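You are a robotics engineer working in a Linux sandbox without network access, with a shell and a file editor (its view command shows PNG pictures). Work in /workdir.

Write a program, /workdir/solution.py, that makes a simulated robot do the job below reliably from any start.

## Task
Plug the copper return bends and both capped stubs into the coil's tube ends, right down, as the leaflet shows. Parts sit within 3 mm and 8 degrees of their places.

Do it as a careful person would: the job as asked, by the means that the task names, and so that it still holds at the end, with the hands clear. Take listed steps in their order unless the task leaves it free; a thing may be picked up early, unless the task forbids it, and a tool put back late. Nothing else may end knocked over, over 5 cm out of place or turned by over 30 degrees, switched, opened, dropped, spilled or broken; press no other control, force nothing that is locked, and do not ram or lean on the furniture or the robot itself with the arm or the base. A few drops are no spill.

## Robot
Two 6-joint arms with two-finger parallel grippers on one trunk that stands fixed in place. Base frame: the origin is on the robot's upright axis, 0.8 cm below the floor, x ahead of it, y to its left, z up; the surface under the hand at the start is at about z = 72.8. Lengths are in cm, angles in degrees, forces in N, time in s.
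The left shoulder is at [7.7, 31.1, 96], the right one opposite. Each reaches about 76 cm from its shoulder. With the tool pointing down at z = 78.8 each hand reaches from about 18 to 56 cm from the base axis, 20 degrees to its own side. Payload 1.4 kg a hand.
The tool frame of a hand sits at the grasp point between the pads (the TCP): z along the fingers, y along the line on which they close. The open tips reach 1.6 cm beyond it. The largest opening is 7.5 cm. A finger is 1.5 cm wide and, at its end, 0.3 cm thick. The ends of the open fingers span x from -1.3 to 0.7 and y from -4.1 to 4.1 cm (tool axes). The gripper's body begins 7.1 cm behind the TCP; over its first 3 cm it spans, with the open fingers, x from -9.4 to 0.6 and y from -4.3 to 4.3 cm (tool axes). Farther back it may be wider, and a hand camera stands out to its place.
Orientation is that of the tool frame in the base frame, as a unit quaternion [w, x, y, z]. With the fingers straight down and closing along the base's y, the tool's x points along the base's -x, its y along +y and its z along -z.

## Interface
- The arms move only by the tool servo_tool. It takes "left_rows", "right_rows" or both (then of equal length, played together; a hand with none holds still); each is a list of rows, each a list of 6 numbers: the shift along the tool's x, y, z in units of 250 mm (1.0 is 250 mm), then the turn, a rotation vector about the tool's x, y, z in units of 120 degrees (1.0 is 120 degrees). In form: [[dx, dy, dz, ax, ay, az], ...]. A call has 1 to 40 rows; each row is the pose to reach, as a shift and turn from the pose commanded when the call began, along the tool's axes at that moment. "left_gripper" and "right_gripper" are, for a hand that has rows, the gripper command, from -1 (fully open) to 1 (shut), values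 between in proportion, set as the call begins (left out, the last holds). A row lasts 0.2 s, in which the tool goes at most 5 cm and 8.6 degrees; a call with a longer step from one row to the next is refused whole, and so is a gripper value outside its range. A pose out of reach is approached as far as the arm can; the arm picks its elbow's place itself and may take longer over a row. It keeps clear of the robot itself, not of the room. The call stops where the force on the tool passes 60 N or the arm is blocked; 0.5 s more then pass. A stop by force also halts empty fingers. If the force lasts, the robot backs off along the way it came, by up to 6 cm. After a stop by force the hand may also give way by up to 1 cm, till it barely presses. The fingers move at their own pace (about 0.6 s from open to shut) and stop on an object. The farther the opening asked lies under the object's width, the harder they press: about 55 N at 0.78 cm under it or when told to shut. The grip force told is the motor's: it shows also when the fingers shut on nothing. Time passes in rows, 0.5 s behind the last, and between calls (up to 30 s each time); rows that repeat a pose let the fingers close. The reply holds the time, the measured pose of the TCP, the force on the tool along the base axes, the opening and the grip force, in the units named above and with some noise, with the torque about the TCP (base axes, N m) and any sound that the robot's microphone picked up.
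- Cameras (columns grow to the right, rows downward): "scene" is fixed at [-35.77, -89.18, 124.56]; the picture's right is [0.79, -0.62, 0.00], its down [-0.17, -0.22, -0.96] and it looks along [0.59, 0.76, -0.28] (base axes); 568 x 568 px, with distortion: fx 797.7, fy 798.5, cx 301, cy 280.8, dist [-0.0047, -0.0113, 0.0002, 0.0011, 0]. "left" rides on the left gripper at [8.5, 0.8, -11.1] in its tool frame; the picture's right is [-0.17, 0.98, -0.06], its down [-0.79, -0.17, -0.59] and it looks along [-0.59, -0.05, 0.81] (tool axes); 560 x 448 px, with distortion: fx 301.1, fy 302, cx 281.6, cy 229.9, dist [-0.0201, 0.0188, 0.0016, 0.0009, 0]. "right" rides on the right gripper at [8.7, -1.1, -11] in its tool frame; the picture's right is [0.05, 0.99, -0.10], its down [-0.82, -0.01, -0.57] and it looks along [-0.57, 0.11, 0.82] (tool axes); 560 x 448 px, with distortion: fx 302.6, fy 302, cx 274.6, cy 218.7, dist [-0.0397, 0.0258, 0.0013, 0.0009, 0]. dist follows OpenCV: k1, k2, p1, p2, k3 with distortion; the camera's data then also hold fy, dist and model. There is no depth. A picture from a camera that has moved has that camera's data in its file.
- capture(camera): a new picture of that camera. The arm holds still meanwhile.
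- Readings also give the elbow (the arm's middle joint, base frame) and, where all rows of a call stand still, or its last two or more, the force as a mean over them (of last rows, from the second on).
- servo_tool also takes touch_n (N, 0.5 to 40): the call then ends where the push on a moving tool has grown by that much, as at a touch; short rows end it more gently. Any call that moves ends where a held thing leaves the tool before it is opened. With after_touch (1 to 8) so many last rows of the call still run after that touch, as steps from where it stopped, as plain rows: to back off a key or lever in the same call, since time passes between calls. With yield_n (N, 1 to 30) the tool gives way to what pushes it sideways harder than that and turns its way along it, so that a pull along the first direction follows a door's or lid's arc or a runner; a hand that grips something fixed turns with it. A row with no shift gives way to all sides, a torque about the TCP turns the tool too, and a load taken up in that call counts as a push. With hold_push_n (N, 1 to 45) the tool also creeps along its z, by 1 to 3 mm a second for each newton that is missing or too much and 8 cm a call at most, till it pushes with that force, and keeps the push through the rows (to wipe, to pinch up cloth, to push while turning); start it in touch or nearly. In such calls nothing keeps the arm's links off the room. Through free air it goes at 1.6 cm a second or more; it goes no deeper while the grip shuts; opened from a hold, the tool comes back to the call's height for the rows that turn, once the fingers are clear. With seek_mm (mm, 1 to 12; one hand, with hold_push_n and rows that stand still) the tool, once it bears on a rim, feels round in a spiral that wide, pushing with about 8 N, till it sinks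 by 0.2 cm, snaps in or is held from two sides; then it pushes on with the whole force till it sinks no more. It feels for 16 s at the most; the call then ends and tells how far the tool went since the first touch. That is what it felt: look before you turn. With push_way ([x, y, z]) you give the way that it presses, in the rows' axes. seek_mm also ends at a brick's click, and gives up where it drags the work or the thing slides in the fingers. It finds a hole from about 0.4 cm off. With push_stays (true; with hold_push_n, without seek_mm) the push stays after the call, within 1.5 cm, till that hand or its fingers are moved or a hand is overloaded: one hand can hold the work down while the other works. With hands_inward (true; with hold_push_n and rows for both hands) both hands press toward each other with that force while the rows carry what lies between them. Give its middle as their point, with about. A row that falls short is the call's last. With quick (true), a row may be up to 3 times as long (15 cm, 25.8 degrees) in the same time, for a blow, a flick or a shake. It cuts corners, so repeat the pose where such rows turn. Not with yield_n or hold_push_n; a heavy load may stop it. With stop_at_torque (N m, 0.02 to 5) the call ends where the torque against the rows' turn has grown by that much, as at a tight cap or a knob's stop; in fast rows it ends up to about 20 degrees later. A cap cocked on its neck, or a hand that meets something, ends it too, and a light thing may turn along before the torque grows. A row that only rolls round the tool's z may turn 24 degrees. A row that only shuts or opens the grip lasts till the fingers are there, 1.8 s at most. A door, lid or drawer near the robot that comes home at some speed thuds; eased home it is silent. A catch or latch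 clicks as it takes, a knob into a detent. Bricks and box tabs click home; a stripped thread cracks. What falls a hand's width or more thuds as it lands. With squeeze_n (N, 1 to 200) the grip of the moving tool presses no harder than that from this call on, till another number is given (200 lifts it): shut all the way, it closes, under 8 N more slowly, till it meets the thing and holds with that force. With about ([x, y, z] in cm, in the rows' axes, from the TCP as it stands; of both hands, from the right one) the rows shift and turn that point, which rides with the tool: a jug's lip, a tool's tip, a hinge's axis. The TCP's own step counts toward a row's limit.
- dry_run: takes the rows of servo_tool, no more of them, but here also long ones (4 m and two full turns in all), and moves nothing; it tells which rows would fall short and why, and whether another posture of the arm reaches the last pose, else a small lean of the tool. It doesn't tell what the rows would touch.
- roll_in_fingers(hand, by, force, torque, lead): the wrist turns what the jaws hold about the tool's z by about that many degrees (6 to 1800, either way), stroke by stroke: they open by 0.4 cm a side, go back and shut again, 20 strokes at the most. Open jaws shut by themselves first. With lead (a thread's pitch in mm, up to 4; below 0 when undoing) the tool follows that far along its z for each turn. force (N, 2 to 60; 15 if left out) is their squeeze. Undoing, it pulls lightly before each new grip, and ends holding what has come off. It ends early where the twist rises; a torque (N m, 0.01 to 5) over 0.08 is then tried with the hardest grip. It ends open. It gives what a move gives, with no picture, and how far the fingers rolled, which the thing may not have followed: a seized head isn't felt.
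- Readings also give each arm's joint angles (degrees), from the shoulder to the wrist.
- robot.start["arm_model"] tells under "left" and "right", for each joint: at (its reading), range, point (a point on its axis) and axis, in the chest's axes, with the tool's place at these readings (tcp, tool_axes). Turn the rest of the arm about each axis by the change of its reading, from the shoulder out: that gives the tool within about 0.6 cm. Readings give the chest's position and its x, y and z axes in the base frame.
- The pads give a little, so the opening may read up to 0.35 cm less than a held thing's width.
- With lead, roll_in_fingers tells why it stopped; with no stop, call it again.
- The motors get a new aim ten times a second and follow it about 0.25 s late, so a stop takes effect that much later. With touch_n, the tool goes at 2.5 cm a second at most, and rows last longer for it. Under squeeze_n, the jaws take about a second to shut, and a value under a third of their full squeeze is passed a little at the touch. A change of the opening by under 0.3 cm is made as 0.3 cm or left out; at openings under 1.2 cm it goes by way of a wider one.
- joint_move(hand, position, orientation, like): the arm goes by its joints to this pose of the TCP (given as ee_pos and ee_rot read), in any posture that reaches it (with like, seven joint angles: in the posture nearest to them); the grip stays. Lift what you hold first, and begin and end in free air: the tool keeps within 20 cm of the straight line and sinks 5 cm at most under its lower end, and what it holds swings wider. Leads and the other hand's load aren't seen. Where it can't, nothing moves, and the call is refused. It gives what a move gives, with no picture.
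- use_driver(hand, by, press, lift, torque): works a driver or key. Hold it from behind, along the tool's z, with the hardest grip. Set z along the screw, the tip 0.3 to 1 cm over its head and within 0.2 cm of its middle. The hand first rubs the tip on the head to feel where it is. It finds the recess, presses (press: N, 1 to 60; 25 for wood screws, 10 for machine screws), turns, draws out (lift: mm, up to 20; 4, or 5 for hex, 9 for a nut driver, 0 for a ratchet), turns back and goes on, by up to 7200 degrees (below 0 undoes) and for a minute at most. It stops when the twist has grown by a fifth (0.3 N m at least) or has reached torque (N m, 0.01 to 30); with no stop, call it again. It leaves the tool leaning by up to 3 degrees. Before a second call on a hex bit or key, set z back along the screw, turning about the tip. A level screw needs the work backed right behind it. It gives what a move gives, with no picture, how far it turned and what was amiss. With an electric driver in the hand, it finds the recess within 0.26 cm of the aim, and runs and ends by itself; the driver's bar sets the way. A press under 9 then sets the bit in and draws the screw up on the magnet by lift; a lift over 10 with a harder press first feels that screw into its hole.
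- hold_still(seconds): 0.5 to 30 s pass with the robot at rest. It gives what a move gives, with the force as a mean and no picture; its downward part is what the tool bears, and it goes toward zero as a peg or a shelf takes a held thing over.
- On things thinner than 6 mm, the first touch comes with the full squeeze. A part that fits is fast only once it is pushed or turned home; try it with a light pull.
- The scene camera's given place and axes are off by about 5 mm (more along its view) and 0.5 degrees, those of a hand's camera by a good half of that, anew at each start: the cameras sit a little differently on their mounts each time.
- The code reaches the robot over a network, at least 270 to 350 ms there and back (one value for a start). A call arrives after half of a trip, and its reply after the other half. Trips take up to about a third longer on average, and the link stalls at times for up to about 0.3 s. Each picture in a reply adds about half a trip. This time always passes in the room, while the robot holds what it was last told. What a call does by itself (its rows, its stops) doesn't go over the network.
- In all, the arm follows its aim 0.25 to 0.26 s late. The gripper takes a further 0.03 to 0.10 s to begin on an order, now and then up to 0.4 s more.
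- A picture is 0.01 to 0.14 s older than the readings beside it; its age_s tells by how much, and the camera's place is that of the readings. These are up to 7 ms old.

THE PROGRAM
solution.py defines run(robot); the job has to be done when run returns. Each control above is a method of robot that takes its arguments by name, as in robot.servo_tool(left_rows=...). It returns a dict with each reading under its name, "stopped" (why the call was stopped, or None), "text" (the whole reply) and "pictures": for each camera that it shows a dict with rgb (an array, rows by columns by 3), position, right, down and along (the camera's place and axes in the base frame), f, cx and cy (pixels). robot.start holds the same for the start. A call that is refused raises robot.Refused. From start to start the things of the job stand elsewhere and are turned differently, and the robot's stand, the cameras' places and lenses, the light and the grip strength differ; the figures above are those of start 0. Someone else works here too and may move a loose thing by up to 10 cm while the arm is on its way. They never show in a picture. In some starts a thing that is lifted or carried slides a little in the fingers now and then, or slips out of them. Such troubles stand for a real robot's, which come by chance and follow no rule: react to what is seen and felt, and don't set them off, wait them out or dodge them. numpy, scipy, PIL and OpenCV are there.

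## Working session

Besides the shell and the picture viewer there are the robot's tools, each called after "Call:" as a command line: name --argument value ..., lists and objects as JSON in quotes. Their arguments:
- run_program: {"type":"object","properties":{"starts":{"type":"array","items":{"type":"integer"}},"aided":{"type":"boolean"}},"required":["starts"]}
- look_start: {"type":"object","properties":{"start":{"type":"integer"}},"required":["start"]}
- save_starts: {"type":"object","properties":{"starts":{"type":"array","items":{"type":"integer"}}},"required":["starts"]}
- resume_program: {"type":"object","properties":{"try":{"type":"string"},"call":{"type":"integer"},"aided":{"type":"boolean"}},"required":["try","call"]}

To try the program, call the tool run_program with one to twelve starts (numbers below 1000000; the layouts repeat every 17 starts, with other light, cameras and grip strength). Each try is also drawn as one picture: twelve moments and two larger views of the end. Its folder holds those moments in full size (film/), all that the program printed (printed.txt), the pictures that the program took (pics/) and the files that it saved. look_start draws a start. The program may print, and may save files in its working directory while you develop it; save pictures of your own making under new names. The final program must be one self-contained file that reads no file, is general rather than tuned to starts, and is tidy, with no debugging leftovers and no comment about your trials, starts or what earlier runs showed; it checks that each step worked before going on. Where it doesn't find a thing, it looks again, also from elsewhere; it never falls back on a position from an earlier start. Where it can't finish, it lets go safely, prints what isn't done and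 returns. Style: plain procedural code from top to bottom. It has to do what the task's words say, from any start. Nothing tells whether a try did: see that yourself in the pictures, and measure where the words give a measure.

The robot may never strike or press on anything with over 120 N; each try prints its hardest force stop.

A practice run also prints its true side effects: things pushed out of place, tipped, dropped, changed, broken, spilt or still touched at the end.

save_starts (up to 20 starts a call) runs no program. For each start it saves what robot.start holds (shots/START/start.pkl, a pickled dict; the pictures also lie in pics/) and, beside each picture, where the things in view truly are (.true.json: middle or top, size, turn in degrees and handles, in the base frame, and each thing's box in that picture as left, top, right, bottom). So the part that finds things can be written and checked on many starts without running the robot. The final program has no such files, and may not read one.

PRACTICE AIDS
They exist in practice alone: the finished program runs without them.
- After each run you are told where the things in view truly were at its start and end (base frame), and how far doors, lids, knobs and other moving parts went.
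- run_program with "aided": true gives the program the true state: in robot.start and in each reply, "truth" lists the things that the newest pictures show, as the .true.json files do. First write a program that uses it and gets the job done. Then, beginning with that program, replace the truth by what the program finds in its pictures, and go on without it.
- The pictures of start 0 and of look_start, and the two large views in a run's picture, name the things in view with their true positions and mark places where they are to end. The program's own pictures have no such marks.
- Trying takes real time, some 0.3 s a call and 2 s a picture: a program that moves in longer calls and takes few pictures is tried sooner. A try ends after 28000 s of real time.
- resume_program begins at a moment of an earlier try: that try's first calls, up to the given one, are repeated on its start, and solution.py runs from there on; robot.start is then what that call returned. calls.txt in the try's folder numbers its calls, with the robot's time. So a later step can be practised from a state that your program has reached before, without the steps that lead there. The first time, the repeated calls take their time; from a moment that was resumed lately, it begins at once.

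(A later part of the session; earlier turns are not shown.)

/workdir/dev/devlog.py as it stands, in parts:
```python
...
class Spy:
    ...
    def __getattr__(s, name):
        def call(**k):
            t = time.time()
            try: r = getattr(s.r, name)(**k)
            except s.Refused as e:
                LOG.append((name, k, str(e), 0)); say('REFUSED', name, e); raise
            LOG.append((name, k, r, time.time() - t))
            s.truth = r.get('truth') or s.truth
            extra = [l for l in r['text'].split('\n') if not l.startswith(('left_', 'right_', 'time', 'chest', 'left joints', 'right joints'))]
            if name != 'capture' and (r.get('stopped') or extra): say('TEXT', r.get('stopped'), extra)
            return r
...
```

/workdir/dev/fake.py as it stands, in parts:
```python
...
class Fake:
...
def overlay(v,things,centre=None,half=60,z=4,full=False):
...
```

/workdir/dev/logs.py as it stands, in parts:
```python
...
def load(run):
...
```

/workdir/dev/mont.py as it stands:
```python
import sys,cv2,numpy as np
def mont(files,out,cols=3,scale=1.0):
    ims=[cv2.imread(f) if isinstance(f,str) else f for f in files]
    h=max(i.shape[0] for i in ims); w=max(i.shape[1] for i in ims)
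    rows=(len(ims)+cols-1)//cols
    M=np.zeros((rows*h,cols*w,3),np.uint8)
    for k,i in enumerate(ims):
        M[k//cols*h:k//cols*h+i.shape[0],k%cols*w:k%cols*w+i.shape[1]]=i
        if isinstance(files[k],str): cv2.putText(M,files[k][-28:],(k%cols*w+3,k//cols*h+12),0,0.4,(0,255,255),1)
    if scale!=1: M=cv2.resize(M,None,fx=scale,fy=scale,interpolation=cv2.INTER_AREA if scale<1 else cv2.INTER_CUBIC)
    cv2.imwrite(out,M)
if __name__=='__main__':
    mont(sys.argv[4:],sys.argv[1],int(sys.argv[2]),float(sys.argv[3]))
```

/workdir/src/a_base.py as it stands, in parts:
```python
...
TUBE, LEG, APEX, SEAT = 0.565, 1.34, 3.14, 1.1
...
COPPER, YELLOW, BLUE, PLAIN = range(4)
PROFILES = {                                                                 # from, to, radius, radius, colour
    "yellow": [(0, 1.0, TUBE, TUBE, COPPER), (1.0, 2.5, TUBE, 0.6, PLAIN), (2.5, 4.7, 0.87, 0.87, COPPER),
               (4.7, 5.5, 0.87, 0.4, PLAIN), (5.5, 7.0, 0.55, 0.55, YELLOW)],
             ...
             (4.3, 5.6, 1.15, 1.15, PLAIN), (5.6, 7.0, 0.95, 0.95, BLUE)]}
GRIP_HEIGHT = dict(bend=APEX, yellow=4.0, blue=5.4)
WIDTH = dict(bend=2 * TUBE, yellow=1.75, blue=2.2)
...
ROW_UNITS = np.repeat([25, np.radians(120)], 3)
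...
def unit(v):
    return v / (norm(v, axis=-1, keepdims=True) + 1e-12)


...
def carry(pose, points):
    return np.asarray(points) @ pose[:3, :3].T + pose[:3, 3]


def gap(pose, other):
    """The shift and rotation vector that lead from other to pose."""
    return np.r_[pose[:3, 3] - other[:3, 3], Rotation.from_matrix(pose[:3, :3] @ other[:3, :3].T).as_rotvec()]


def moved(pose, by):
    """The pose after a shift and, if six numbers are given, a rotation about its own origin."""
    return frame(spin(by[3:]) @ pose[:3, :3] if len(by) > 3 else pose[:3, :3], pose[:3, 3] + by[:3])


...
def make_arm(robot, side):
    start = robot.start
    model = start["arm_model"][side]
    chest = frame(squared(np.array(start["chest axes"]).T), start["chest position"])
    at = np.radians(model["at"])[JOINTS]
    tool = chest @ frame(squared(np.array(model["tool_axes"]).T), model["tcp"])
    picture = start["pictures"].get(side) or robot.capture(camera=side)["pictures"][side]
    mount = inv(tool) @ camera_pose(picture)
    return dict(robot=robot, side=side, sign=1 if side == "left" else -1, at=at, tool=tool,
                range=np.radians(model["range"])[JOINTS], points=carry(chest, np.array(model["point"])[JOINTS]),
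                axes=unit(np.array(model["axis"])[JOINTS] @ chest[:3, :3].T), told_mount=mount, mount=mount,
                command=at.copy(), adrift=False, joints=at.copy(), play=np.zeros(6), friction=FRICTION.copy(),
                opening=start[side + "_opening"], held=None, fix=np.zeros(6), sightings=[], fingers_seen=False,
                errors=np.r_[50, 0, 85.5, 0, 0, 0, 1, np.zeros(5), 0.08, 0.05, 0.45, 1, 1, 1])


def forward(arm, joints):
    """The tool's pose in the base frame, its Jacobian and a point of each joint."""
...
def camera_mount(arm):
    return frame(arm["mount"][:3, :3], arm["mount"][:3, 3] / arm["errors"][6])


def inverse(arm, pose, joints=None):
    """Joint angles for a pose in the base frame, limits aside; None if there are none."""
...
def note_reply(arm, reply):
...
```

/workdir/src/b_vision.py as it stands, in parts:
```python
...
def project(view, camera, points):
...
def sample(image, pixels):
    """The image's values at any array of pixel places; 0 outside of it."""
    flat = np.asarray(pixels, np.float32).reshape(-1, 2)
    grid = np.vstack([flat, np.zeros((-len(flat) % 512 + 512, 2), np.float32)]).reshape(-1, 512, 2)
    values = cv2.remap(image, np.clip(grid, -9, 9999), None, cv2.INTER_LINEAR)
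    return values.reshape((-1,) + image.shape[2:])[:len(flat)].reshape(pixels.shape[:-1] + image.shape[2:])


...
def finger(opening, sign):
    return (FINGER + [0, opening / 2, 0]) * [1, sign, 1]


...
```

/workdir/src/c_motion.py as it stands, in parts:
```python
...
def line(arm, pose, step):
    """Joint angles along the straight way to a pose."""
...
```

```bash
cd /workdir && for s in 5 17; do echo == $s; cut -c1-200 runs/011_start$s/note.txt | sed 's/  */ /g' | grep -v "\] held\|\] part" ; done
```

```text
== 5
[28] errors left [55.03 17.21 85.06 0.17 0.39 5.12 1.01 -0.76 -0.18 1.88 3.51 0.91 0.07 0.05 0.26 0.72 0.81 0.74] True [-0.29 -0.06 -0.25]
[69] errors right [55.68 15.87 85.19 0.16 0.23 4.36 1.01 -0.83 -0.05 -0.02 0.7 1.36 0.06 0.05 0.41 0.79 0.92 0.86] True [ 0.18 0.17 -0.57]
[82] PLAN bend (9, 10) left [ -9.28 14.32 -12.44] 12 12 1.92
[90] grip 1.05 [ 0.11 0.03 -0.03 0.18 -0.1 0.5 ]
[95] observer [-22.61 -20.03 10.51]
[97] hover [-0.33 -0.26 4.54 -0.61 4.05 -0.46] true-est [ 0.17 0.12 -0.01] 16 z 3.43
[102] off 1 [-0.03 -0.03 0. -0.71 0.06 -0.07]
[104] near [ 0.14 -0.19 1.22 -1.84 -2.55 -2.96] true-est [0.12 0.19 0.03] 19 z 0.14
[107] plunge [ 0.16 -0.28 0.99 -4.04 -4.77 -3.33] true-est [0.07 0.22 0.06] 19 z -0.06
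[110] push4 [ 0.28 -0.27 1.05 -6.94 -7.9 -3.21] true-est [0.05 0.11 0.03] 19 z -0.06
[113] push9 [ 0.32 -0.27 1.05 -8.55 -8.76 -2.45] true-est [0.04 0.06 0.03] 19 z -0.06
[118] END [ 0.16 0.21 1.04 -10.23 -15.18 -2.31] true-est [-0.61 -0.6 -0.5 ] 40 z -0.66
[120] PLAN bend (13, 14) left [ -2.11 -23.1 -12.44] 36 12 1.87
[130] grip 1.12 [ 0.05 -0.09 0.21 0.06 -0.33 0.19]
[135] observer [-28.85 -18. 11.26]
[137] hover [ 0.06 0.17 3.59 4.86 4.84 -1.62] true-est [ 0.15 -0.02 -0.04] 7 z 2.43
[155] off 3 [-0.01 0.06 0. -0.06 -0.05 0.23]
[157] near [-0.05 -0.17 1.38 -1.29 0.58 -1.18] true-est [ 0.09 0.03 -0.04] 1 z 0.24
[160] plunge [-0.02 -0. 0.59 -0.71 0.73 -0.84] true-est [ 0.07 -0.02 -0.05] 1 z -0.56
[163] push4 [-0.03 -0. 0.58 -0.75 0.69 -0.79] true-est [ 0.07 -0.02 -0.04] 1 z -0.56
[166] push9 [-0.06 -0.03 0. -0.77 0.88 -0.98] true-est [0.1 0. 0.05] 0 z -1.05
[169] push16 [-0.05 -0.04 -0.02 -0.89 0.8 -1.21] true-est [ 0.1 0.02 -0.03] 0 z -1.15
[170] TEXT stopped in row 4 (left hand): the arm was blocked; the commanded pose is now the measured one ['stops so far: 1', 'stopped in row 4 (left hand): the arm was blocked; the commanded pose is n
[172] push28 [-0.05 -0.05 -0.02 -1.12 0.44 -1.1 ] true-est [ 0. 0.02 -0.04] 0 z -1.15
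[173] TEXT None ['stops so far: 1']
[174] TEXT None ['stops so far: 1']
[175] TEXT None ['stops so far: 1']
[177] END [-0.08 -0.07 -0.03 -2.07 2.49 -0.28] true-est [ 0.07 0. -0.02] 0 z -1.15
[178] TEXT None ['stops so far: 1']
[179] TEXT None ['stops so far: 1']
[180] TEXT None ['stops so far: 1']
[180] PLAN bend (1, 2) left [ -2.48 23.02 -12.44] 60 12 2.40
[181] TEXT None ['stops so far: 1']
[182] TEXT None ['stops so far: 1']
[184] TEXT None ['stops so far: 1']
[186] TEXT None ['stops so far: 1']
[188] TEXT None ['stops so far: 1']
[189] TEXT None ['stops so far: 1']
[190] TEXT None ['stops so far: 1']
[190] grip 1.22 [ 0.13 -0.05 -0.1 0.03 -0.49 0.21]
[191] TEXT None ['stops so far: 1']
[192] TEXT None ['stops so far: 1']
[193] TEXT None ['stops so far: 1']
[194] TEXT None ['stops so far: 1']
[195] observer [-24.36 -23.93 12.5 ]
[197] hover [ 0.13 -0.31 4.41 -0.4 1.14 -1.02] true-est [-0.07 -0.12 0.02] 1 z 3.33
[198] TEXT None ['stops so far: 1']
[200] TEXT None ['stops so far: 1']
[201] TEXT None ['stops so far: 1']
[202] TEXT None ['stops so far: 1']
[203] TEXT None ['stops so far: 1']
[204] TEXT None ['stops so far: 1']
[205] TEXT None ['stops so far: 1']
[207] TEXT None ['stops so far: 1']
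[208] TEXT None ['stops so far: 1']
[209] TEXT None ['stops so far: 1']
[210] TEXT None ['stops so far: 1']
[211] TEXT None ['stops so far: 1']
[212] TEXT None ['stops so far: 1']
[214] TEXT None ['stops so far: 1']
[215] TEXT None ['stops so far: 1']
[216] TEXT None ['stops so far: 1']
[217] TEXT None ['stops so far: 1']
[218] TEXT None ['stops so far: 1']
[219] TEXT None ['stops so far: 1']
[221] TEXT None ['stops so far: 1']
[222] TEXT None ['stops so far: 1']
[223] TEXT None ['stops so far: 1']
[223] off 3 [-0.06 0.08 0. 0.53 -0.83 0.24]
[225] near [ 0.02 -0.09 1.54 0.2 -1.89 0.28] true-est [ 0.06 -0.11 0. ] 2 z 0.44
[226] TEXT None ['stops so far: 1']
[228] plunge [-0.07 -0.01 0.63 0.75 -1.53 0.47] true-est [ 0.04 -0.06 0.01] 2 z -0.46
[229] TEXT None ['stops so far: 1']
[231] push4 [-0.08 -0. 0.34 0.71 -2.11 0.12] true-est [ 0.07 -0.08 0.01] 3 z -0.76
[232] TEXT None ['stops so far: 1']
[234] push9 [-0.14 0.06 0.11 0.38 -2.61 -0.48] true-est [ 0.05 -0.14 0.04] 5 z -0.95
[235] TEXT None ['stops so far: 1']
[237] push16 [-0.46 -0.15 -0.34 -0.02 0.23 0.18] true-est [0.27 0.05 0.49] 5 z -0.95
[238] TEXT stopped in row 4 (left hand): the arm was blocked; the commanded pose is now the measured one ['stops so far: 2', 'stopped in row 4 (left hand): the arm was blocked; the commanded pose is n
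[240] push28 [-0.09 -0.14 0.14 -1.82 -3.15 -1.13] true-est [ 0.01 -0.02 0.01] 5 z -0.95
[241] TEXT None ['stops so far: 2']
[242] TEXT None ['stops so far: 2']
[243] TEXT None ['stops so far: 2']
[245] END [-0.21 0.2 -0.2 4.97 2.81 -1.5 ] true-est [ 0.05 -0.14 0.16] 0 z -1.15
[246] TEXT None ['stops so far: 2']
[247] TEXT None ['stops so far: 2']
[248] TEXT None ['stops so far: 2']
[248] PLAN blue (8,) left [-13.82 -27.77 -12.44] 0 30 1.21
[249] TEXT None ['stops so far: 2']
[250] TEXT None ['stops so far: 2']
[252] TEXT None ['stops so far: 2']
[254] TEXT None ['stops so far: 2']
[256] TEXT None ['stops so far: 2']
[256] grip 1.94 [-0. -0.06 -0.16 -0.09 -0.11 0. ]
[257] TEXT None ['stops so far: 2']
[258] TEXT None ['stops so far: 2']
[259] TEXT None ['stops so far: 2']
[260] TEXT None ['stops so far: 2']
[261] observer [-20.64 -20.21 17.13]
[263] hover [-0.52 0.58 4. 1.22 0.71 0.49] true-est [-0.03 -0.01 -0.03] 1 z 2.87
[264] TEXT None ['stops so far: 2']
[266] TEXT None ['stops so far: 2']
[267] TEXT None ['stops so far: 2']
[268] TEXT None ['stops so far: 2']
[269] TEXT None ['stops so far: 2']
[270] TEXT None ['stops so far: 2']
[271] TEXT None ['stops so far: 2']
[272] off 1 [-0.01 -0.02 0. -0.22 0.52 0.17]
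[274] near [-0.06 -0.04 0.86 -1.4 1.13 0.17] true-est [-0.15 -0.07 -0.07] 1 z -0.31
[275] TEXT None ['stops so far: 2']
[277] plunge [-0.09 -0.01 0.12 -1.32 1.97 0.21] true-est [-0.07 0. -0.02] 2 z -1.01
[278] TEXT None ['stops so far: 2']
[280] push4 [-0.09 -0.04 0.09 -1.7 2.16 0.22] true-est [-0.08 0. 0. ] 2 z -1.01
[281] TEXT None ['stops so far: 2']
[283] push9 [-0.09 -0.03 0.03 -1.45 2.27 0.21] true-est [-0.08 0.01 -0.03] 2 z -1.11
[284] TEXT None ['stops so far: 2']
[286] push16 [-0.11 -0.03 0.02 -1.49 2.52 0.21] true-est [-0.08 0. -0.03] 2 z -1.11
[287] TEXT None ['stops so far: 2']
[289] push28 [-0.3 0. -0.94 -1.97 5.65 0.4 ] true-est [-0.09 -0.06 0.95] 2 z -1.11
[290] TEXT None ['stops so far: 2']
[291] TEXT None ['stops so far: 2']
[292] TEXT None ['stops so far: 2']
[294] END [-0. -0.02 -0.09 -0.37 -0.37 0.2 ] true-est [-0.12 -0.03 0.08] 0 z -1.11
[295] TEXT None ['stops so far: 2']
[296] TEXT None ['stops so far: 2']
[296] PLAN yellow (0,) left [-13.89 -21.68 -12.44] 0 22 1.31
[297] TEXT None ['stops so far: 2']
[298] TEXT None ['stops so far: 2']
[300] TEXT None ['stops so far: 2']
[302] TEXT None ['stops so far: 2']
[304] TEXT None ['stops so far: 2']
[305] TEXT None ['stops so far: 2']
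[306] TEXT None ['stops so far: 2']
[306] grip 1.67 [-0.01 0.06 -0.1 0.58 -0.03 -0.01]
[307] TEXT None ['stops so far: 2']
[308] TEXT None ['stops so far: 2']
[309] TEXT None ['stops so far: 2']
[310] TEXT None ['stops so far: 2']
[311] observer [-16.52 -17.76 11.91]
[313] hover [-0.46 0.52 3.88 0.03 1.92 0.24] true-est [-0.02 -0.12 -0.11] 2 z 2.67
[314] TEXT None ['stops so far: 2']
[316] TEXT None ['stops so far: 2']
[317] TEXT None ['stops so far: 2']
[318] TEXT None ['stops so far: 2']
[319] TEXT None ['stops so far: 2']
[320] TEXT None ['stops so far: 2']
[322] TEXT None ['stops so far: 2']
[323] TEXT None ['stops so far: 2']
[325] TEXT None ['stops so far: 2']
[326] TEXT None ['stops so far: 2']
[327] TEXT None ['stops so far: 2']
[328] off 3 [ 0.04 -0.04 0. -0.19 0.03 -0.15]
[330] near [ 0.02 -0.05 0.97 -0.08 0.11 -0.16] true-est [-0.13 -0.07 -0.08] 0 z -0.22
[331] TEXT None ['stops so far: 2']
[333] plunge [-0.08 -0.03 0.46 -0.19 0.5 -0.14] true-est [-0.05 -0.09 -0.08] 1 z -0.71
[334] TEXT None ['stops so far: 2']
[336] push4 [-0.06 -0.04 0.28 -0.27 0.4 -0.16] true-est [-0.06 -0.08 0.01] 1 z -0.81
[337] TEXT None ['stops so far: 2']
[339] push9 [-0.07 -0.03 0.02 -0.44 0.28 -0.15] true-est [-0.05 -0.11 -0.03] 1 z -1.11
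[340] TEXT None ['stops so far: 2']
[342] push16 [-0.07 -0.03 0.02 -0.47 0.3 -0.15] true-est [-0.05 -0.11 -0.03] 1 z -1.11
[343] TEXT None ['stops so far: 2']
[345] push28 [-0.37 -0.05 -0.67 1.14 3.2 -0.1 ] true-est [0.08 0. 0.66] 1 z -1.11
[346] TEXT None ['stops so far: 2']
[347] TEXT None ['stops so far: 2']
[348] TEXT None ['stops so far: 2']
[350] END [-0.02 -0.07 -0.31 -0.36 -0.55 -0.03] true-est [-0.15 -0.06 0.3 ] 0 z -1.11
[351] TEXT None ['stops so far: 2']
[352] TEXT None ['stops so far: 2']
== 17
[28] errors left [44.71 5.25 86.21 -0.33 0.44 -6.13 1.01 -1.09 0.34 -1.98 3.42 -2.52 0.07 0.05 0.26 0.83 1.08 0.49] True [-0.43 0.01 -0.1 ]
[68] errors right [43.06 4.11 86.35 0.32 0.53 -6.81 1.01 -0.88 0.29 1.28 0.21 -0.03 0.07 0.05 0.27 0.7 0.95 0.76] True [ 0.42 0.16 -0.38]
[81] PLAN bend (9, 10) left [ -5.07 28.14 -12.52] 12 12 2.09
[91] grip 1.08 [-0.03 -0.05 -0.04 0.09 0.39 0.18]
[96] observer [-11.04 -26.68 14.38]
[98] hover [ 0.05 -0.05 4.33 0.51 0.25 0.54] true-est [-0.07 0.01 -0.07] 0 z 3.16
[123] off 3 [-0.01 0.12 0. 0.72 0.27 0.13]
[125] near [ 0.26 -0.02 1.02 -0.47 -3.21 0.29] true-est [-0.06 -0.04 0.03] 7 z -0.05
[128] plunge [ 0.35 -0.06 1.07 -0.33 -5.91 -0.15] true-est [-0.06 0. -0.01] 7 z -0.05
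[131] push4 [ 0.36 -0.07 1.1 -0.32 -6.41 -0.28] true-est [-0.06 0.01 -0.03] 7 z -0.05
[134] push9 [ 0.36 -0.07 1.09 0.04 -6.44 -0.38] true-est [-0.05 0.03 -0.02] 8 z -0.05
[139] END [ 0.18 0.31 1.17 -3.49 -7.65 0.17] true-est [ 0.05 -0.37 -1.2 ] 0 z -1.15
[141] PLAN bend (13, 14) left [ -2.43 23.11 -12.52] 36 12 2.11
[150] grip 1.22 [ 0.17 0.05 -0.08 1.06 -0.45 -1.52]
[155] observer [ -9.27 -27.28 14.47]
[157] hover [-0.36 -0.17 4.64 -1.65 3.28 1.06] true-est [-0.01 0.1 -0.08] 3 z 3.46
[166] off 1 [-0.03 0.05 0. -0.55 0.05 -0.07]
[168] near [ 0.05 -0.02 1.52 0.03 -0.61 -0.46] true-est [-0. 0.14 -0.07] 1 z 0.35
[171] plunge [ 0. 0.05 0.9 0.5 -0.65 -0.16] true-est [-0.05 0.07 -0.05] 0 z -0.25
[174] push4 [ 0.02 0.03 0.86 0.37 -0.73 -0.14] true-est [-0.07 0.1 -0. ] 0 z -0.25
[177] push9 [ 0.02 0.02 0. -0.06 -0.58 -0.92] true-est [-0.07 0.08 -0.05] 0 z -1.15
[180] push16 [ 0.02 0.02 -0. -0.04 -0.57 -0.71] true-est [-0.08 0.09 -0.05] 0 z -1.15
[183] push28 [-0.44 0.46 -0.84 0.34 -0.32 -4.39] true-est [ 0.38 -0.34 0.79] 0 z -1.15
[188] END [-0.02 0.02 -0. 0.74 0.04 0.17] true-est [-0.06 0.11 -0.04] 0 z -1.15
[190] PLAN bend (1, 2) left [ 2.3 23.19 -12.52] 60 27 2.84
[198] grip 1.22 [ 0.12 -0.05 0.06 -0.48 -0.49 0.3 ]
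[203] observer [-16.08 -23.99 14.46]
[205] hover [ 0.73 0.16 4.25 4.82 -5.65 -1.56] true-est [ 0.12 0.05 -0.08] 8 z 3.06
[214] off 1 [ 0.04 -0.05 0. -0.3 -0.13 -0.06]
[216] near [ 0.12 0.04 1.34 2.37 -1.12 0.85] true-est [ 0.08 0.04 -0.08] 1 z 0.15
[219] plunge [-0.1 0.09 0.29 3.03 0.78 0.53] true-est [ 0.12 0.1 -0.03] 1 z -0.85
[222] push4 [-0.16 0.09 -0.01 3.43 1.64 0.74] true-est [ 0.15 0.11 -0.04] 3 z -1.15
[225] push9 [-0.17 0.08 -0.01 3.39 1.51 0.3 ] true-est [ 0.17 0.12 -0.03] 3 z -1.15
[228] push16 [-0.65 0.4 -0.6 2.69 2.7 0.52] true-est [ 0.61 -0.23 0.55] 3 z -1.15
[229] TEXT stopped in row 4 (left hand): the arm was blocked; the commanded pose is now the measured one ['stops so far: 1', 'stopped in row 4 (left hand): the arm was blocked; the commanded pose is n
[231] push28 [-0.26 0.03 -0.01 3.08 2.02 0.4 ] true-est [-0.08 0.32 -0.04] 4 z -1.15
[232] TEXT None ['stops so far: 1']
[233] TEXT None ['stops so far: 1']
[234] TEXT None ['stops so far: 1']
[236] END [-0. 0.16 -0.2 3.01 -0.48 0.83] true-est [0.24 0.25 0.15] 0 z -1.15
[237] TEXT None ['stops so far: 1']
```

```bash
cd /workdir && sed -i "s/'left joints', 'right joints'))\]/'left joints', 'right joints', 'stop'))]/" dev/devlog.py && cat > dev/n.sh <<'E'
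#!/bin/bash
cut -c1-220 runs/$1/note.txt | sed 's/  */ /g; s/\[ /[/g; s/ \]/]/g; s/\b0\././g' | grep -v "TEXT None \['stops"
E
chmod +x dev/n.sh; dev/n.sh 011_start7 | grep "PLAN\|grip\|hover\|near\|plunge\|END\|TEXT\|off"; dev/n.sh 011_start5 | sed -n 4,10p
cat > dev/t14.py <<'E'
from fake import *
ims=[]
for s,idx in((5,(0,3,4)),(7,(2,3,4)),(17,(0,2))):
    H=[h for h in pickle.load(open(f'runs/011_start{s}/held.pkl','rb')) if h[0]=='hover']
    for i in idx:
        tag,k,side,V,P=H[i];ims+=[overlay(V[0],[(k,P)],half=90,z=2.4),overlay(V[1],[(k,P)],half=54,z=4)]
mont(ims,'v/a.png',4)
E
OMP_NUM_THREADS=1 python3 dev/t14.py
```

```text
[81] PLAN bend (9, 10) left [-10.76 15.6 -12.5] 12 27 1.95
[90] grip 1.13 [-.03 -.03 -.07 .92 -.05 .49]
[97] hover [.04 .14 4.38 .48 -3.34 -.76] true-est [.06 -.03 .01] 4 z 3.29
[118] off 3 [.06 .09 . .64 -.48 .17]
[120] near [.11 -.05 1.67 -.47 -1.89 .83] true-est [.04 -.07 -.09] 2 z .48
[123] plunge [. .04 .9 -.33 -1.29 .8] true-est [.03 -.05 -.1] 2 z -.30
[140] END [.06 .04 -.12 .23 -.12 .8] true-est [-.06 -.04 .15] 0 z -1.07
[142] PLAN bend (13, 14) left [3.2 29.84 -13.37] 36 27 1.52
[151] grip 1.27 [.07 -.04 -.13 -.16 -.29 -.26]
[158] hover [-.24 -.02 4. .64 -1.32 4.79] true-est [-.02 . .] 2 z 2.90
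[183] off 3 [-.06 . . .19 .21 -.13]
[185] near [.03 .01 1.31 .01 -.52 -.23] true-est [-.03 .05 -.12] 1 z .09
[188] plunge [-. .08 .67 .08 -.21 .32] true-est [. -.02 -.06] 1 z -.49
[198] TEXT stopped in row 4 (left hand): the arm was blocked; the commanded pose is now the measured one ['stops so far: 1', 'stopped in row 4 (left hand): the arm was blocked; the commanded pose is now the measured one'
[205] END [-.02 .03 -.12 1.63 1.89 -.29] true-est [-.25 .08 .15] 0 z -1.07
[208] PLAN bend (1, 2) right [-6.98 23.16 -12.5] -60 27 2.07
[223] grip 1.50 [.43 -.13 -.41 1.59 2. -.74]
[230] hover [.82 -.46 2.12 7.57 3.05 -2.72] true-est [-.04 -.23 .16] 13 z 1.15
[259] off 3 [.24 -.85 . 2.31 5.94 -2.21]
[261] near [.09 -1. -.35 1.61 6.21 -3.25] true-est [-.08 -.17 .09] 10 z -1.37
[264] plunge [.16 -1.03 -.33 1.59 6.69 -4.45] true-est [-.08 -.23 .08] 10 z -1.37
[274] TEXT stopped in row 4 (right hand): the arm was blocked; the commanded pose is now the measured one ['stops so far: 2', 'stopped in row 4 (right hand): the arm was blocked; the commanded pose is now the measured on
[281] END [-.02 -.55 -.19 3.36 7.94 -9.69] true-est [-1.08 -1.12 -1.41] 91 z -2.72
[284] PLAN blue (8,) left [-11.82 -25.19 -12.5] 0 46 2.45
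[299] grip 2.28 [-.05 .17 -.07 -.07 2.47 -.61]
[306] hover [.29 1.15 3.89 -.14 3.9 1.07] true-est [-.44 .02 .02] 4 z 2.80
[335] off 3 [-1.13 .38 . -2. 5.7 3.11]
[337] near [-1.28 .57 -. -2.13 5.2 3.46] true-est [-.4 -.1 .04] 6 z -1.08
[340] plunge [-1.35 .71 -.36 -2.45 5.44 3.65] true-est [-.35 -.07 .02] 6 z -1.47
[355] TEXT None ['heard: thud', 'stops so far: 2']
[357] END [-1.5 1.66 -1.3 -6.91 9.68 4.67] true-est [4.61 23.5 -13.43] 84 z -15.90
[359] PLAN yellow (0,) left [-14.73 -18.6 -12.5] 0 30 1.51
[368] grip 1.74 [.01 .05 .2 -.48 2.42 -.03]
[375] hover [.4 1.32 3.59 .05 2.26 1.35] true-est [-.24 -.09 .02] 4 z 2.51
[404] off 3 [-.17 .08 . -1.28 1.96 1.28]
[406] near [-.25 .11 .91 -1.1 2.35 1.24] true-est [-.28 -.11 .09] 4 z -.11
[409] plunge [-.04 .05 .03 -.96 2.89 1.28] true-est [-.32 -.05 .09] 4 z -.98
[426] END [.55 .6 -.5 .1 1.14 1.7] true-est [-1. -.63 .52] 0 z -1.08
[85] part [.18 .03 -.09] .70 50 tool [-1.42 .46 3.83 -.12 .85 .85]
[87] part [.2 .02 -.08] .68 53 tool [-.47 .22 1.61 -.03 .1 -.73]
[89] part [.16 .05 -.01] .79 53 tool [.08 .01 -.05 .2 -.07 .49]
[90] grip 1.05 [.11 .03 -.03 .18 -.1 .5]
[95] observer [-22.61 -20.03 10.51]
[97] held [.11 -.16 .22 -.58 3.85 -.27] .34 94 [(.9, 172), (.87, 375)]
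[97] hover [-.33 -.26 4.54 -.61 4.05 -.46] true-est [.17 .12 -.01] 16 z 3.43
```

View /workdir/v/a.png

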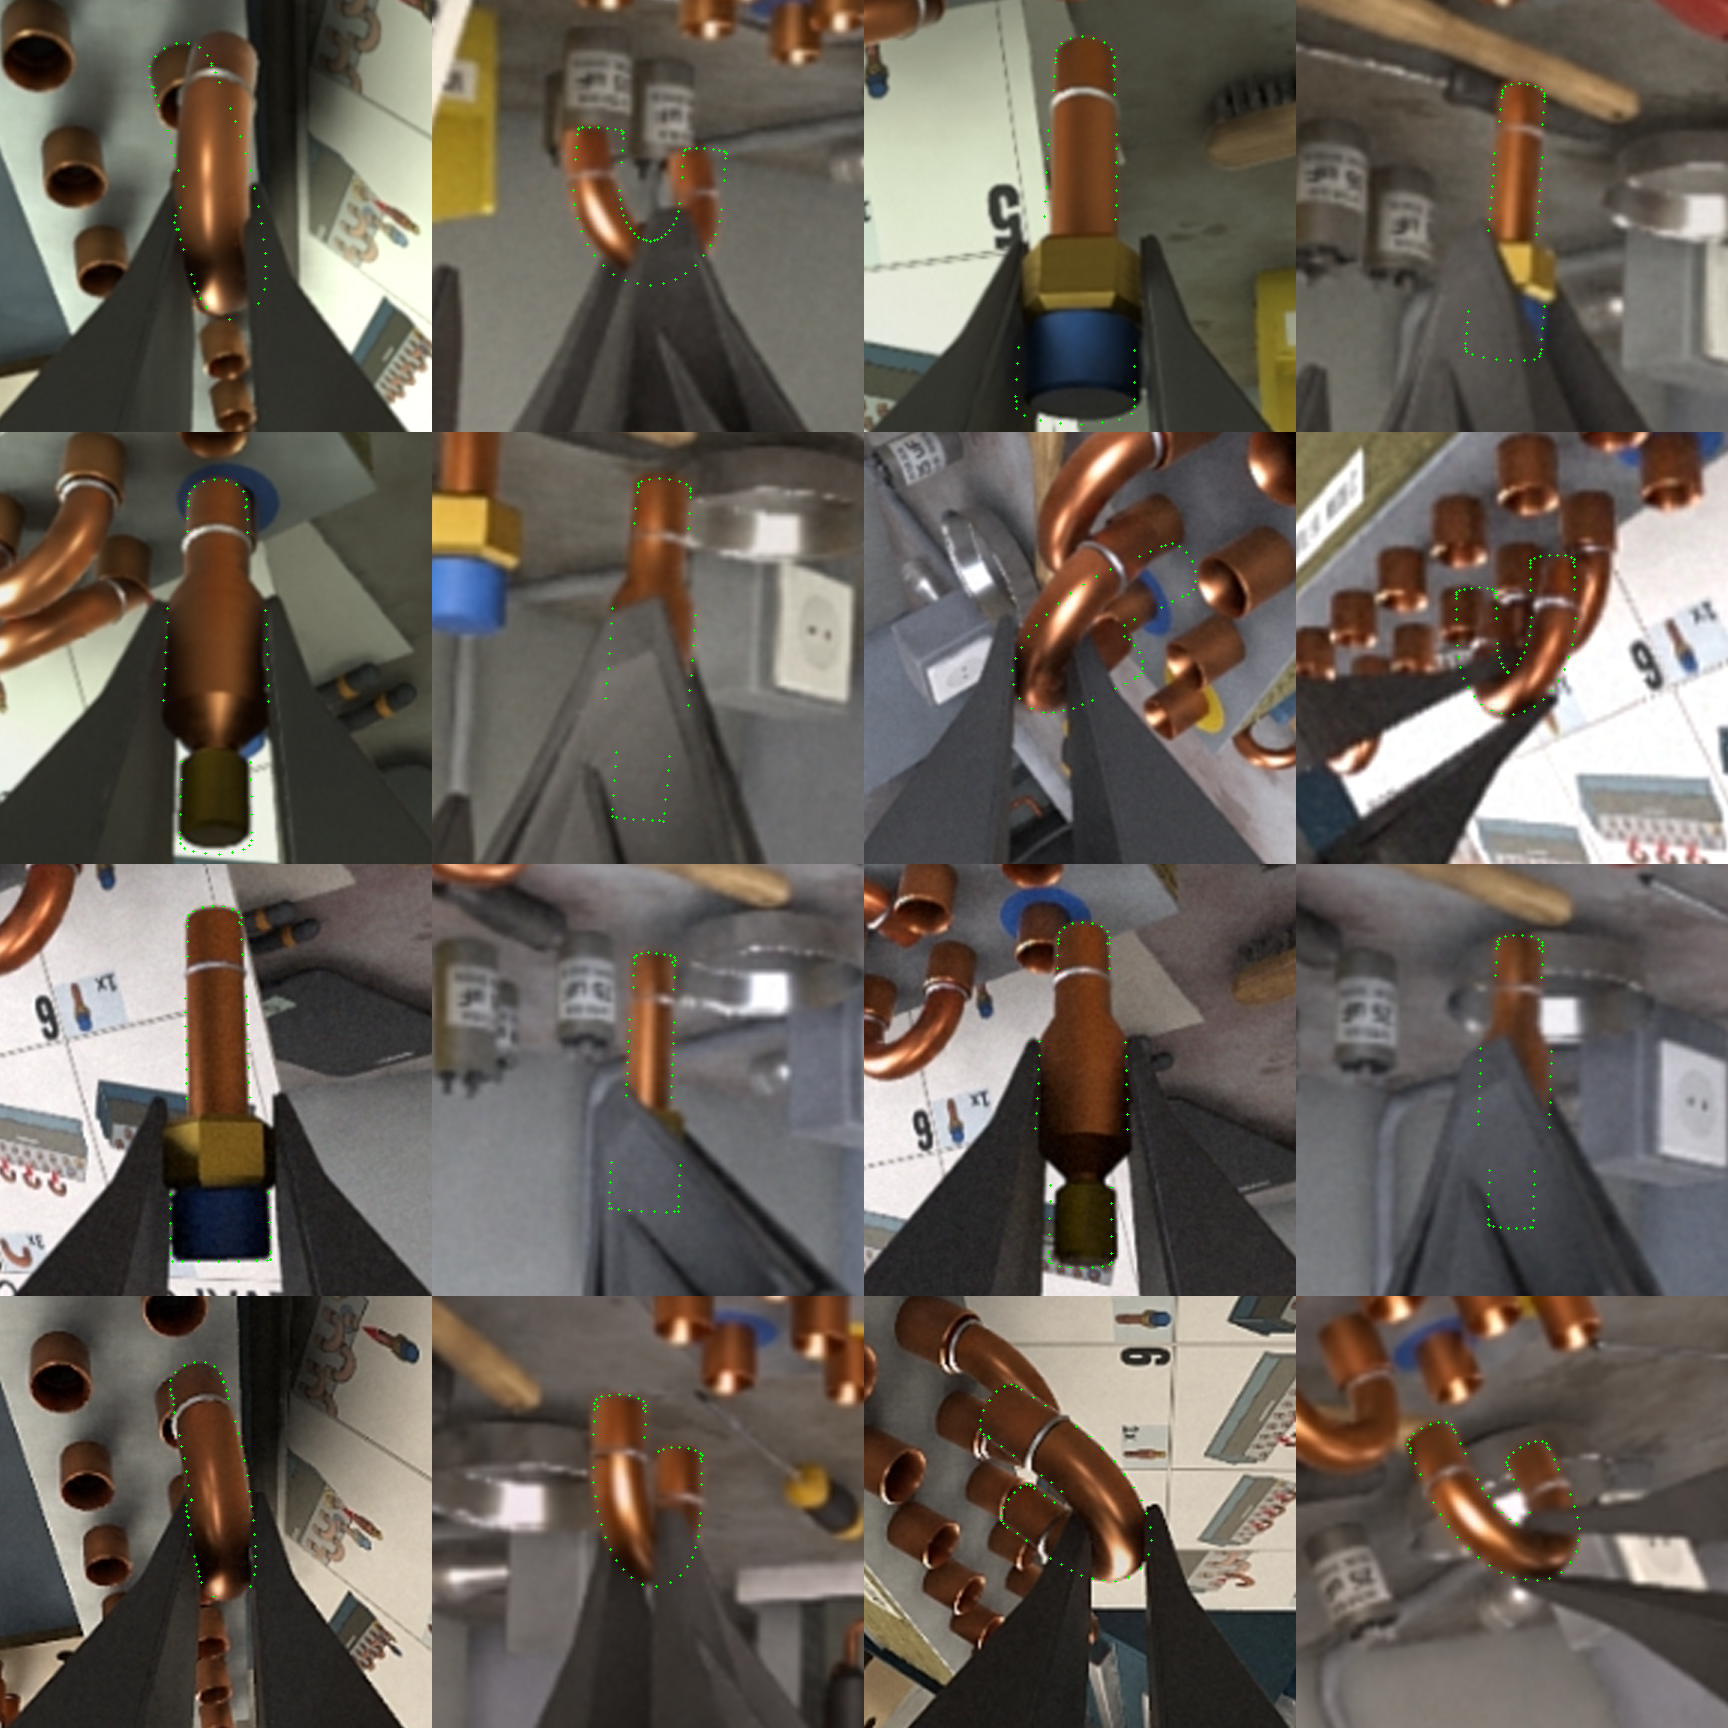

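```bash
cd /workdir && cat >> dev/fake.py <<'E'
def replay_cmds(L):
    """yields (i, side, commands, joints before, joints after, reply)"""
    rb=Fake(L);A={s:make_arm(rb,s) for s in('left','right')}
    for i,(nm,k,r,t) in enumerate(L):
        if nm=='joint_move' and not isinstance(r,str): a=A[k['hand']];a['command']=a['joints'];note_reply(a,r)
        if nm!='servo_tool' or isinstance(r,str): continue
        s='left' if 'left_rows' in k else 'right';a=A[s];T0=forward(a,a['command'])[0];C=[];q=a['command']
        for row in k[s+'_rows']:
            q=inverse(a,T0@moved(np.eye(4),np.array(row)*ROW_UNITS),q);C.append(q)
        b=a['joints'];c0=a['command'];a['command']=q
        for x in A.values(): note_reply(x,r)
        yield i,s,[c0]+C,b,a['joints'],r
        if r['stopped']:
            for x in A.values(): x['command']=x['joints']
E
cat > dev/t15.py <<'E'
from fake import *
for st in(7,17,5):
    L=pickle.load(open(f'runs/011_start{st}/log.pkl','rb'));D=[];G=[]
    for i,s,C,b,a,r in replay_cmds(L):
        C=np.degrees(C);b=np.degrees(b);a=np.degrees(a)
        if len(C) in(4,5) and np.abs(C[1:,:3]-C[0,:3]).max()<.05 and np.abs(C[2]-C[1]).max()>.5:
            for j in(3,4,5):
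                if abs(C[3,j]-C[1,j])<.05 and abs(C[2,j]-C[1,j])>.5 and abs(C[1,j]-b[j])<.15: D.append((s=='right',j,abs(C[2,j]-b[j]),(a[j]-b[j])*np.sign(C[2,j]-b[j])))
        if len(C)>5 and np.abs(C[-1]-C[-3]).max()<.02: G.append((i,s,np.where(np.abs(a-b)>.8,C[-1]-a,np.nan)))
    D=np.array(D)
    for j in(3,4,5):
        d=D[D[:,1]==j];d=d[d[:,2].argsort()];print(st,'J',j+1,' '.join('%.1f:%.2f'%tuple(x[2:]) for x in d[::max(1,len(d)//18)]))
    if st==7:
        for g in G[::2]: print(*g)
E
OMP_NUM_THREADS=1 python3 dev/t15.py
```

```text
7 J 4 1.2:0.03 1.2:-0.00 1.2:0.29 1.2:0.19 1.3:0.01 1.3:-0.07 1.3:0.12 1.3:0.03 1.3:-0.00 1.3:0.04 1.4:-0.07 1.4:0.32 1.4:0.18 1.5:-0.05 1.5:-0.01 1.5:0.03 1.6:0.02 1.6:0.34 1.6:0.28 1.7:-0.01 1.7:0.14 1.7:0.22 1.7:-0.00 1.7:-0.00 1.7:-0.00 1.7:0.08 1.7:0.03 1.7:0.07 1.9:0.01 2.0:0.16 2.1:0.01 2.2:0.07 2.4:0.62 2.4:0.29 2.8:0.64
7 J 5 1.0:0.08 1.0:0.02 1.0:0.10 1.1:-0.01 1.2:0.04 1.2:0.00 1.2:0.00 1.2:0.05 1.2:0.04 1.2:0.18 1.2:0.21 1.3:0.00 1.3:0.14 1.3:-0.00 1.3:-0.00 1.4:0.02 1.4:0.08 1.4:0.22 1.4:0.20 1.4:0.05 1.5:0.27 1.5:0.22 1.6:0.28 1.8:0.49 1.8:0.43 1.9:0.37 1.9:0.05 2.0:0.20 2.0:0.20 2.1:0.28 2.1:0.23 2.1:0.38 2.1:0.43 2.2:0.58
7 J 6 1.4:0.20 1.5:0.00 1.5:0.31 1.5:0.19 1.6:0.07 1.7:0.30 1.9:0.33 2.1:0.42 2.6:0.57
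1 right [-0.2  -1.39  1.16 -1.18   nan -0.52]
5 left [  nan  1.37 -1.65  0.97 -0.88  0.74]
11 left [ 0.39  0.98 -0.72  0.32  1.01 -0.38]
17 left [ 0.27 -1.7   0.82 -1.06  0.93 -0.6 ]
23 left [-0.23  1.22 -0.75 -0.71 -1.06  0.9 ]
29 left [ 0.32  1.16 -0.9   0.51  0.51 -0.67]
35 left [-0.05  1.4  -1.31  0.59  0.46 -0.78]
41 left [-0.11 -0.49  0.34  0.92 -0.94 -0.31]
45 right [-0.29  1.3   0.57 -0.71 -0.71  0.58]
51 right [ 0.37  1.2  -1.13  0.79  0.82 -0.65]
57 right [ 0.45 -1.52  0.75 -1.02  1.26 -0.99]
63 right [-0.43  1.22 -0.83 -0.8  -1.21  0.88]
69 right [ 0.46  1.29 -1.58  1.13  0.71 -0.82]
75 right [ 0.25  1.62 -1.58  1.01  0.93 -0.63]
81 right [-0.37 -1.43 -0.54  0.36 -1.14  0.37]
85 left [  nan  0.85 -0.87 -1.12  0.8   0.68]
92 left [ 0.21  1.62 -2.21  1.03  0.41  0.51]
98 left [  nan  1.69   nan -0.55 -0.89  0.54]
141 right [-0.56 -0.75 -1.2   0.54 -1.05 -0.95]
143 left [ 0.15  1.14  0.29 -0.69  0.92 -0.81]
148 left [-0.23  1.32 -1.06 -1.05 -0.44 -0.52]
154 right [ 0.42 -1.23  0.82 -0.93 -1.28 -0.75]
203 left [  nan -3.4   1.52 -0.87   nan   nan]
207 left [-1.9  -2.55  4.35 -2.09 -3.3  -0.34]
213 right [-0.59  1.6  -0.79   nan -0.67 -0.72]
225 right [-0.37 -1.63  0.32 -1.1  -0.65 -0.79]
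231 right [ 0.56  1.26 -1.65  1.27  1.41 -0.86]
282 left [-0.21  0.79 -1.34  1.    0.82  0.91]
289 left [  nan  1.93 -1.9   1.28   nan   nan]
301 left [-0.01  0.51  0.9  -1.28 -0.44 -0.44]
307 left [ 0.32   nan  0.75 -2.01  0.2    nan]
358 right [-0.37 -0.93 -1.45  0.8  -0.9  -0.54]
360 left [ 0.03  2.09 -2.63  0.17 -0.27  0.68]
365 left [  nan  1.69 -1.6    nan   nan   nan]
371 right [-0.1   1.43  0.47 -0.74  0.49  0.62]
424 left [-0.58 -1.64 -1.27  0.77   nan   nan]
428 left [-0.28 -1.24  1.39  0.58  0.54  0.66]
17 J 4 1.3:0.20 1.4:0.09 1.4:0.01 1.5:0.19 1.5:0.22 1.6:-0.01 1.6:0.00 1.6:0.09 1.6:0.10 1.6:0.08 1.6:0.14 1.6:0.37 1.6:-0.03 1.7:0.00 1.7:0.30 1.7:0.07 1.7:0.17 1.7:0.06 1.8:0.01 1.8:0.29 2.1:0.56 2.1:0.18 2.2:0.70 2.4:0.41 2.5:0.67 2.8:0.19
17 J 5 1.2:0.05 1.2:0.03 1.3:0.07 1.3:0.06 1.3:0.16 1.3:0.13 1.4:0.15 1.4:-0.11 1.5:0.09 1.5:0.11 1.5:0.10 1.5:0.04 1.5:0.10 1.6:0.06 1.6:0.05 1.7:0.12 1.7:0.20 1.8:0.13 1.8:-0.02 1.8:0.10 1.8:0.19 1.8:-0.00 1.8:-0.01 1.9:0.00 1.9:0.27 1.9:0.29 2.0:0.33 2.1:0.11 2.2:0.29 2.2:0.21 2.2:0.51 2.2:0.54 2.4:0.44 2.8:0.80
17 J 6 1.6:0.33 1.7:0.20 1.9:0.44
5 J 4 1.5:0.09 1.5:0.03 1.5:0.02 1.6:-0.00 1.7:0.07 1.7:0.00 1.7:0.16 1.7:0.00 1.8:0.28 1.8:0.00 1.8:0.00 1.8:0.00 1.8:0.01 1.8:0.13 1.9:0.09 1.9:0.21 2.0:0.19 2.0:-0.00 2.1:0.49 2.1:-0.08 2.4:0.45 2.6:0.30 2.9:0.55
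5 J 5 1.2:0.08 1.2:0.19 1.2:0.11 1.3:0.11 1.3:-0.02 1.3:0.07 1.3:-0.00 1.3:0.28 1.4:0.11 1.4:0.15 1.5:0.21 1.5:0.18 1.7:0.33 1.8:0.21 1.9:0.19 2.0:0.37 2.1:0.30 2.2:0.39 2.5:0.61
5 J 6 1.6:0.13 1.6:0.21 1.7:0.19 1.8:0.18 1.9:0.17 1.9:0.41
```

```bash
cd /workdir && cat > dev/t16.py <<'E'
from fake import *
ims=[]
for s,i in((7,3),(5,3),(7,4),(5,4)):
    tag,k,side,V,P=[h for h in pickle.load(open(f'runs/011_start{s}/held.pkl','rb')) if h[0]=='hover'][i];v=V[0]
    cam=inv(P)@v['camera'];side=unit(np.cross([0,0,1],cam[:3,3]));print(k,cam[:3,3])
    z,r=np.meshgrid(np.arange(-.5,7.5,1/200),np.arange(-1.3,.3,1/200))
    im=sample(np.float32(v['rgb']),project(v,cam,z[...,None]*[0,0,1]+r[...,None]*side));im=np.uint8(255*(im/255)**.7)[...,::-1].copy()
    for a in np.arange(0,7.1,.5): cv2.line(im,(int((a+.5)*200),0),(int((a+.5)*200),400),(0,255,0) if a%1==0 else (0,160,0),1);cv2.putText(im,'%g'%a,(int((a+.5)*200)+2,14),0,.5,(0,0,255),1)
    for a in(-1,-.5,0): cv2.line(im,(0,int((a+1.3)*200)),(1600,int((a+1.3)*200)),(0,255,0),1)
    ims.append(im)
mont(ims,'v/a.png',1,.8)
E
OMP_NUM_THREADS=1 python3 dev/t16.py
```

```text
blue [ -0.63 -13.56   6.71]
blue [ -1.52 -12.32  10.93]
yellow [ -0.62 -12.39   9.51]
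yellow [ -1.23 -11.67  11.35]
```

View /workdir/v/a.png

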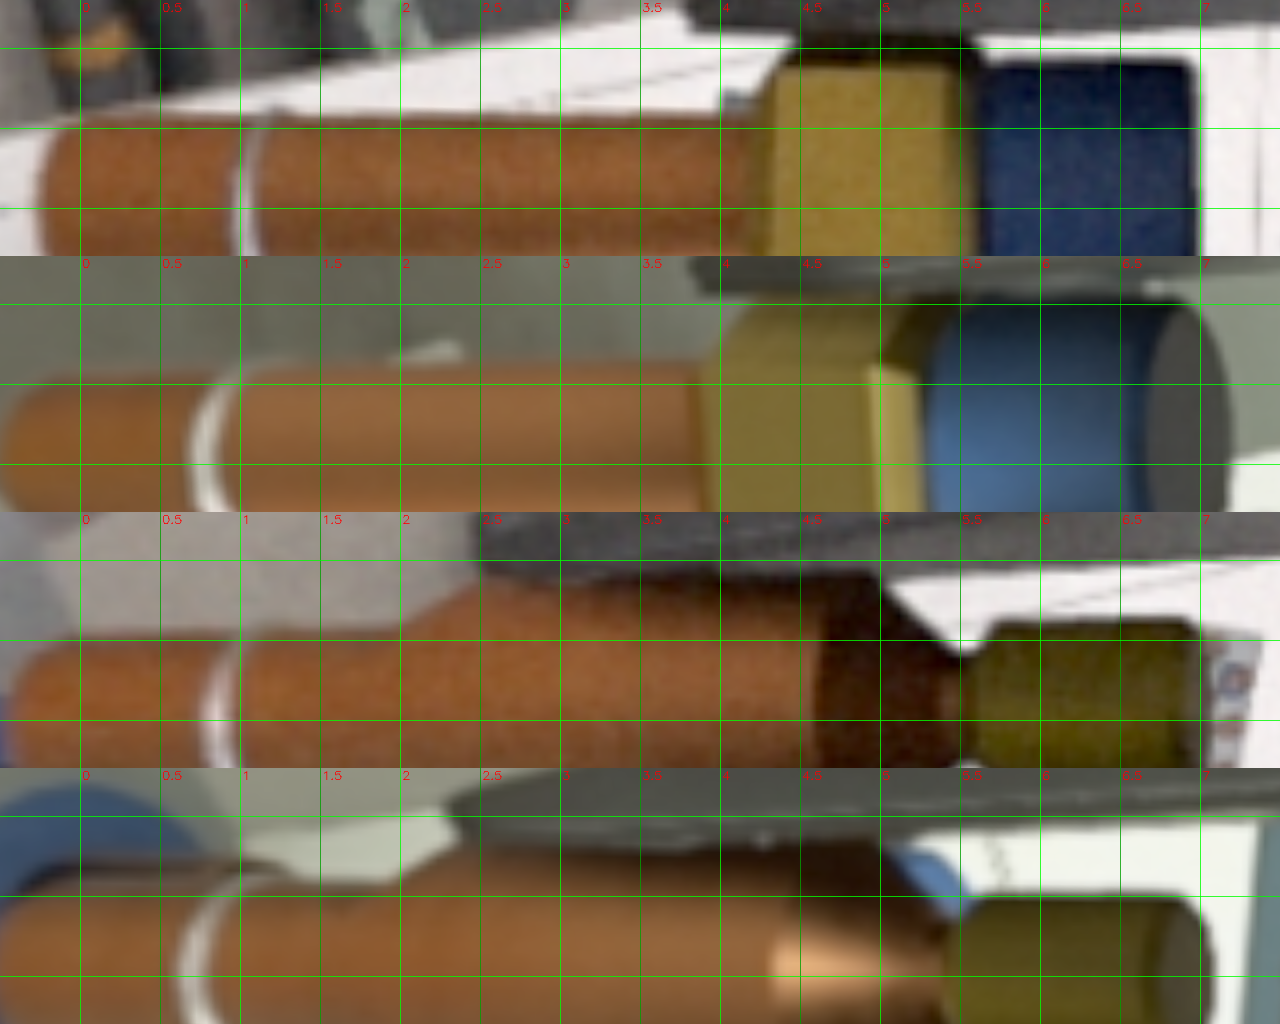

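```bash
cd /workdir && python3 - <<'E'
p='/workdir/src/a_base.py';s=open(p).read()
a=s.index('    "yellow": [(0');b=s.index("GRIP_HEIGHT")
s=s[:a]+'''    "yellow": [(0, 0.95, TUBE, TUBE, COPPER), (0.95, 1.4, 0.6, 0.6, PLAIN), (1.4, 2.05, TUBE, TUBE, COPPER),
               (2.05, 2.55, TUBE, 0.9, PLAIN), (2.55, 4.95, 0.9, 0.9, COPPER), (4.95, 5.6, 0.9, 0.4, PLAIN),
               (5.6, 6.9, 0.57, 0.57, YELLOW)],
    "blue": [(0, 0.95, TUBE, TUBE, COPPER), (0.95, 1.4, 0.6, 0.6, PLAIN), (1.4, 4.35, TUBE, TUBE, COPPER),
             (4.35, 5.65, 1.15, 1.15, PLAIN), (5.65, 6.9, 0.93, 0.93, BLUE)]}
'''+s[b:]
open(p,'w').write(s)
E
cat > dev/t17.py <<'E'
from fake import *
ims=[]
for s,idx in((5,(1,2,3,4)),(7,(0,1,2,3)),(17,(0,1,2))):
    H=[h for h in pickle.load(open(f'runs/011_start{s}/held.pkl','rb')) if h[0]=='hover'];A=pickle.load(open(f'runs/011_start{s}/views.pkl','rb'))[2]
    for i in idx:
        tag,k,side,V,P=H[i];a=A[side];sc=a['errors'][6];tool=V[0]['camera']@inv(camera_mount(a));v=V[1]
        c=np.int32(project(v,v['camera'],tool[:3,3]));im=overlay(v,[],c,36,5)
        for sg in(1,-1):
            p=(project(v,v['camera'],carry(tool,finger(V[0]['opening'],sg)/sc))-(c-36))*5;cv2.polylines(im,[np.int32(p)],False,(0,255,0) if sg>0 else (0,0,255))
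        cv2.putText(im,'%d %s %.2f'%(s,side,gap(a['mount'],a['told_mount'])[2]),(3,15),0,.5,(0,255,255));ims.append(im)
mont(ims,'v/a.png',4)
E
OMP_NUM_THREADS=1 python3 dev/t17.py
```

```text
(no output)
```

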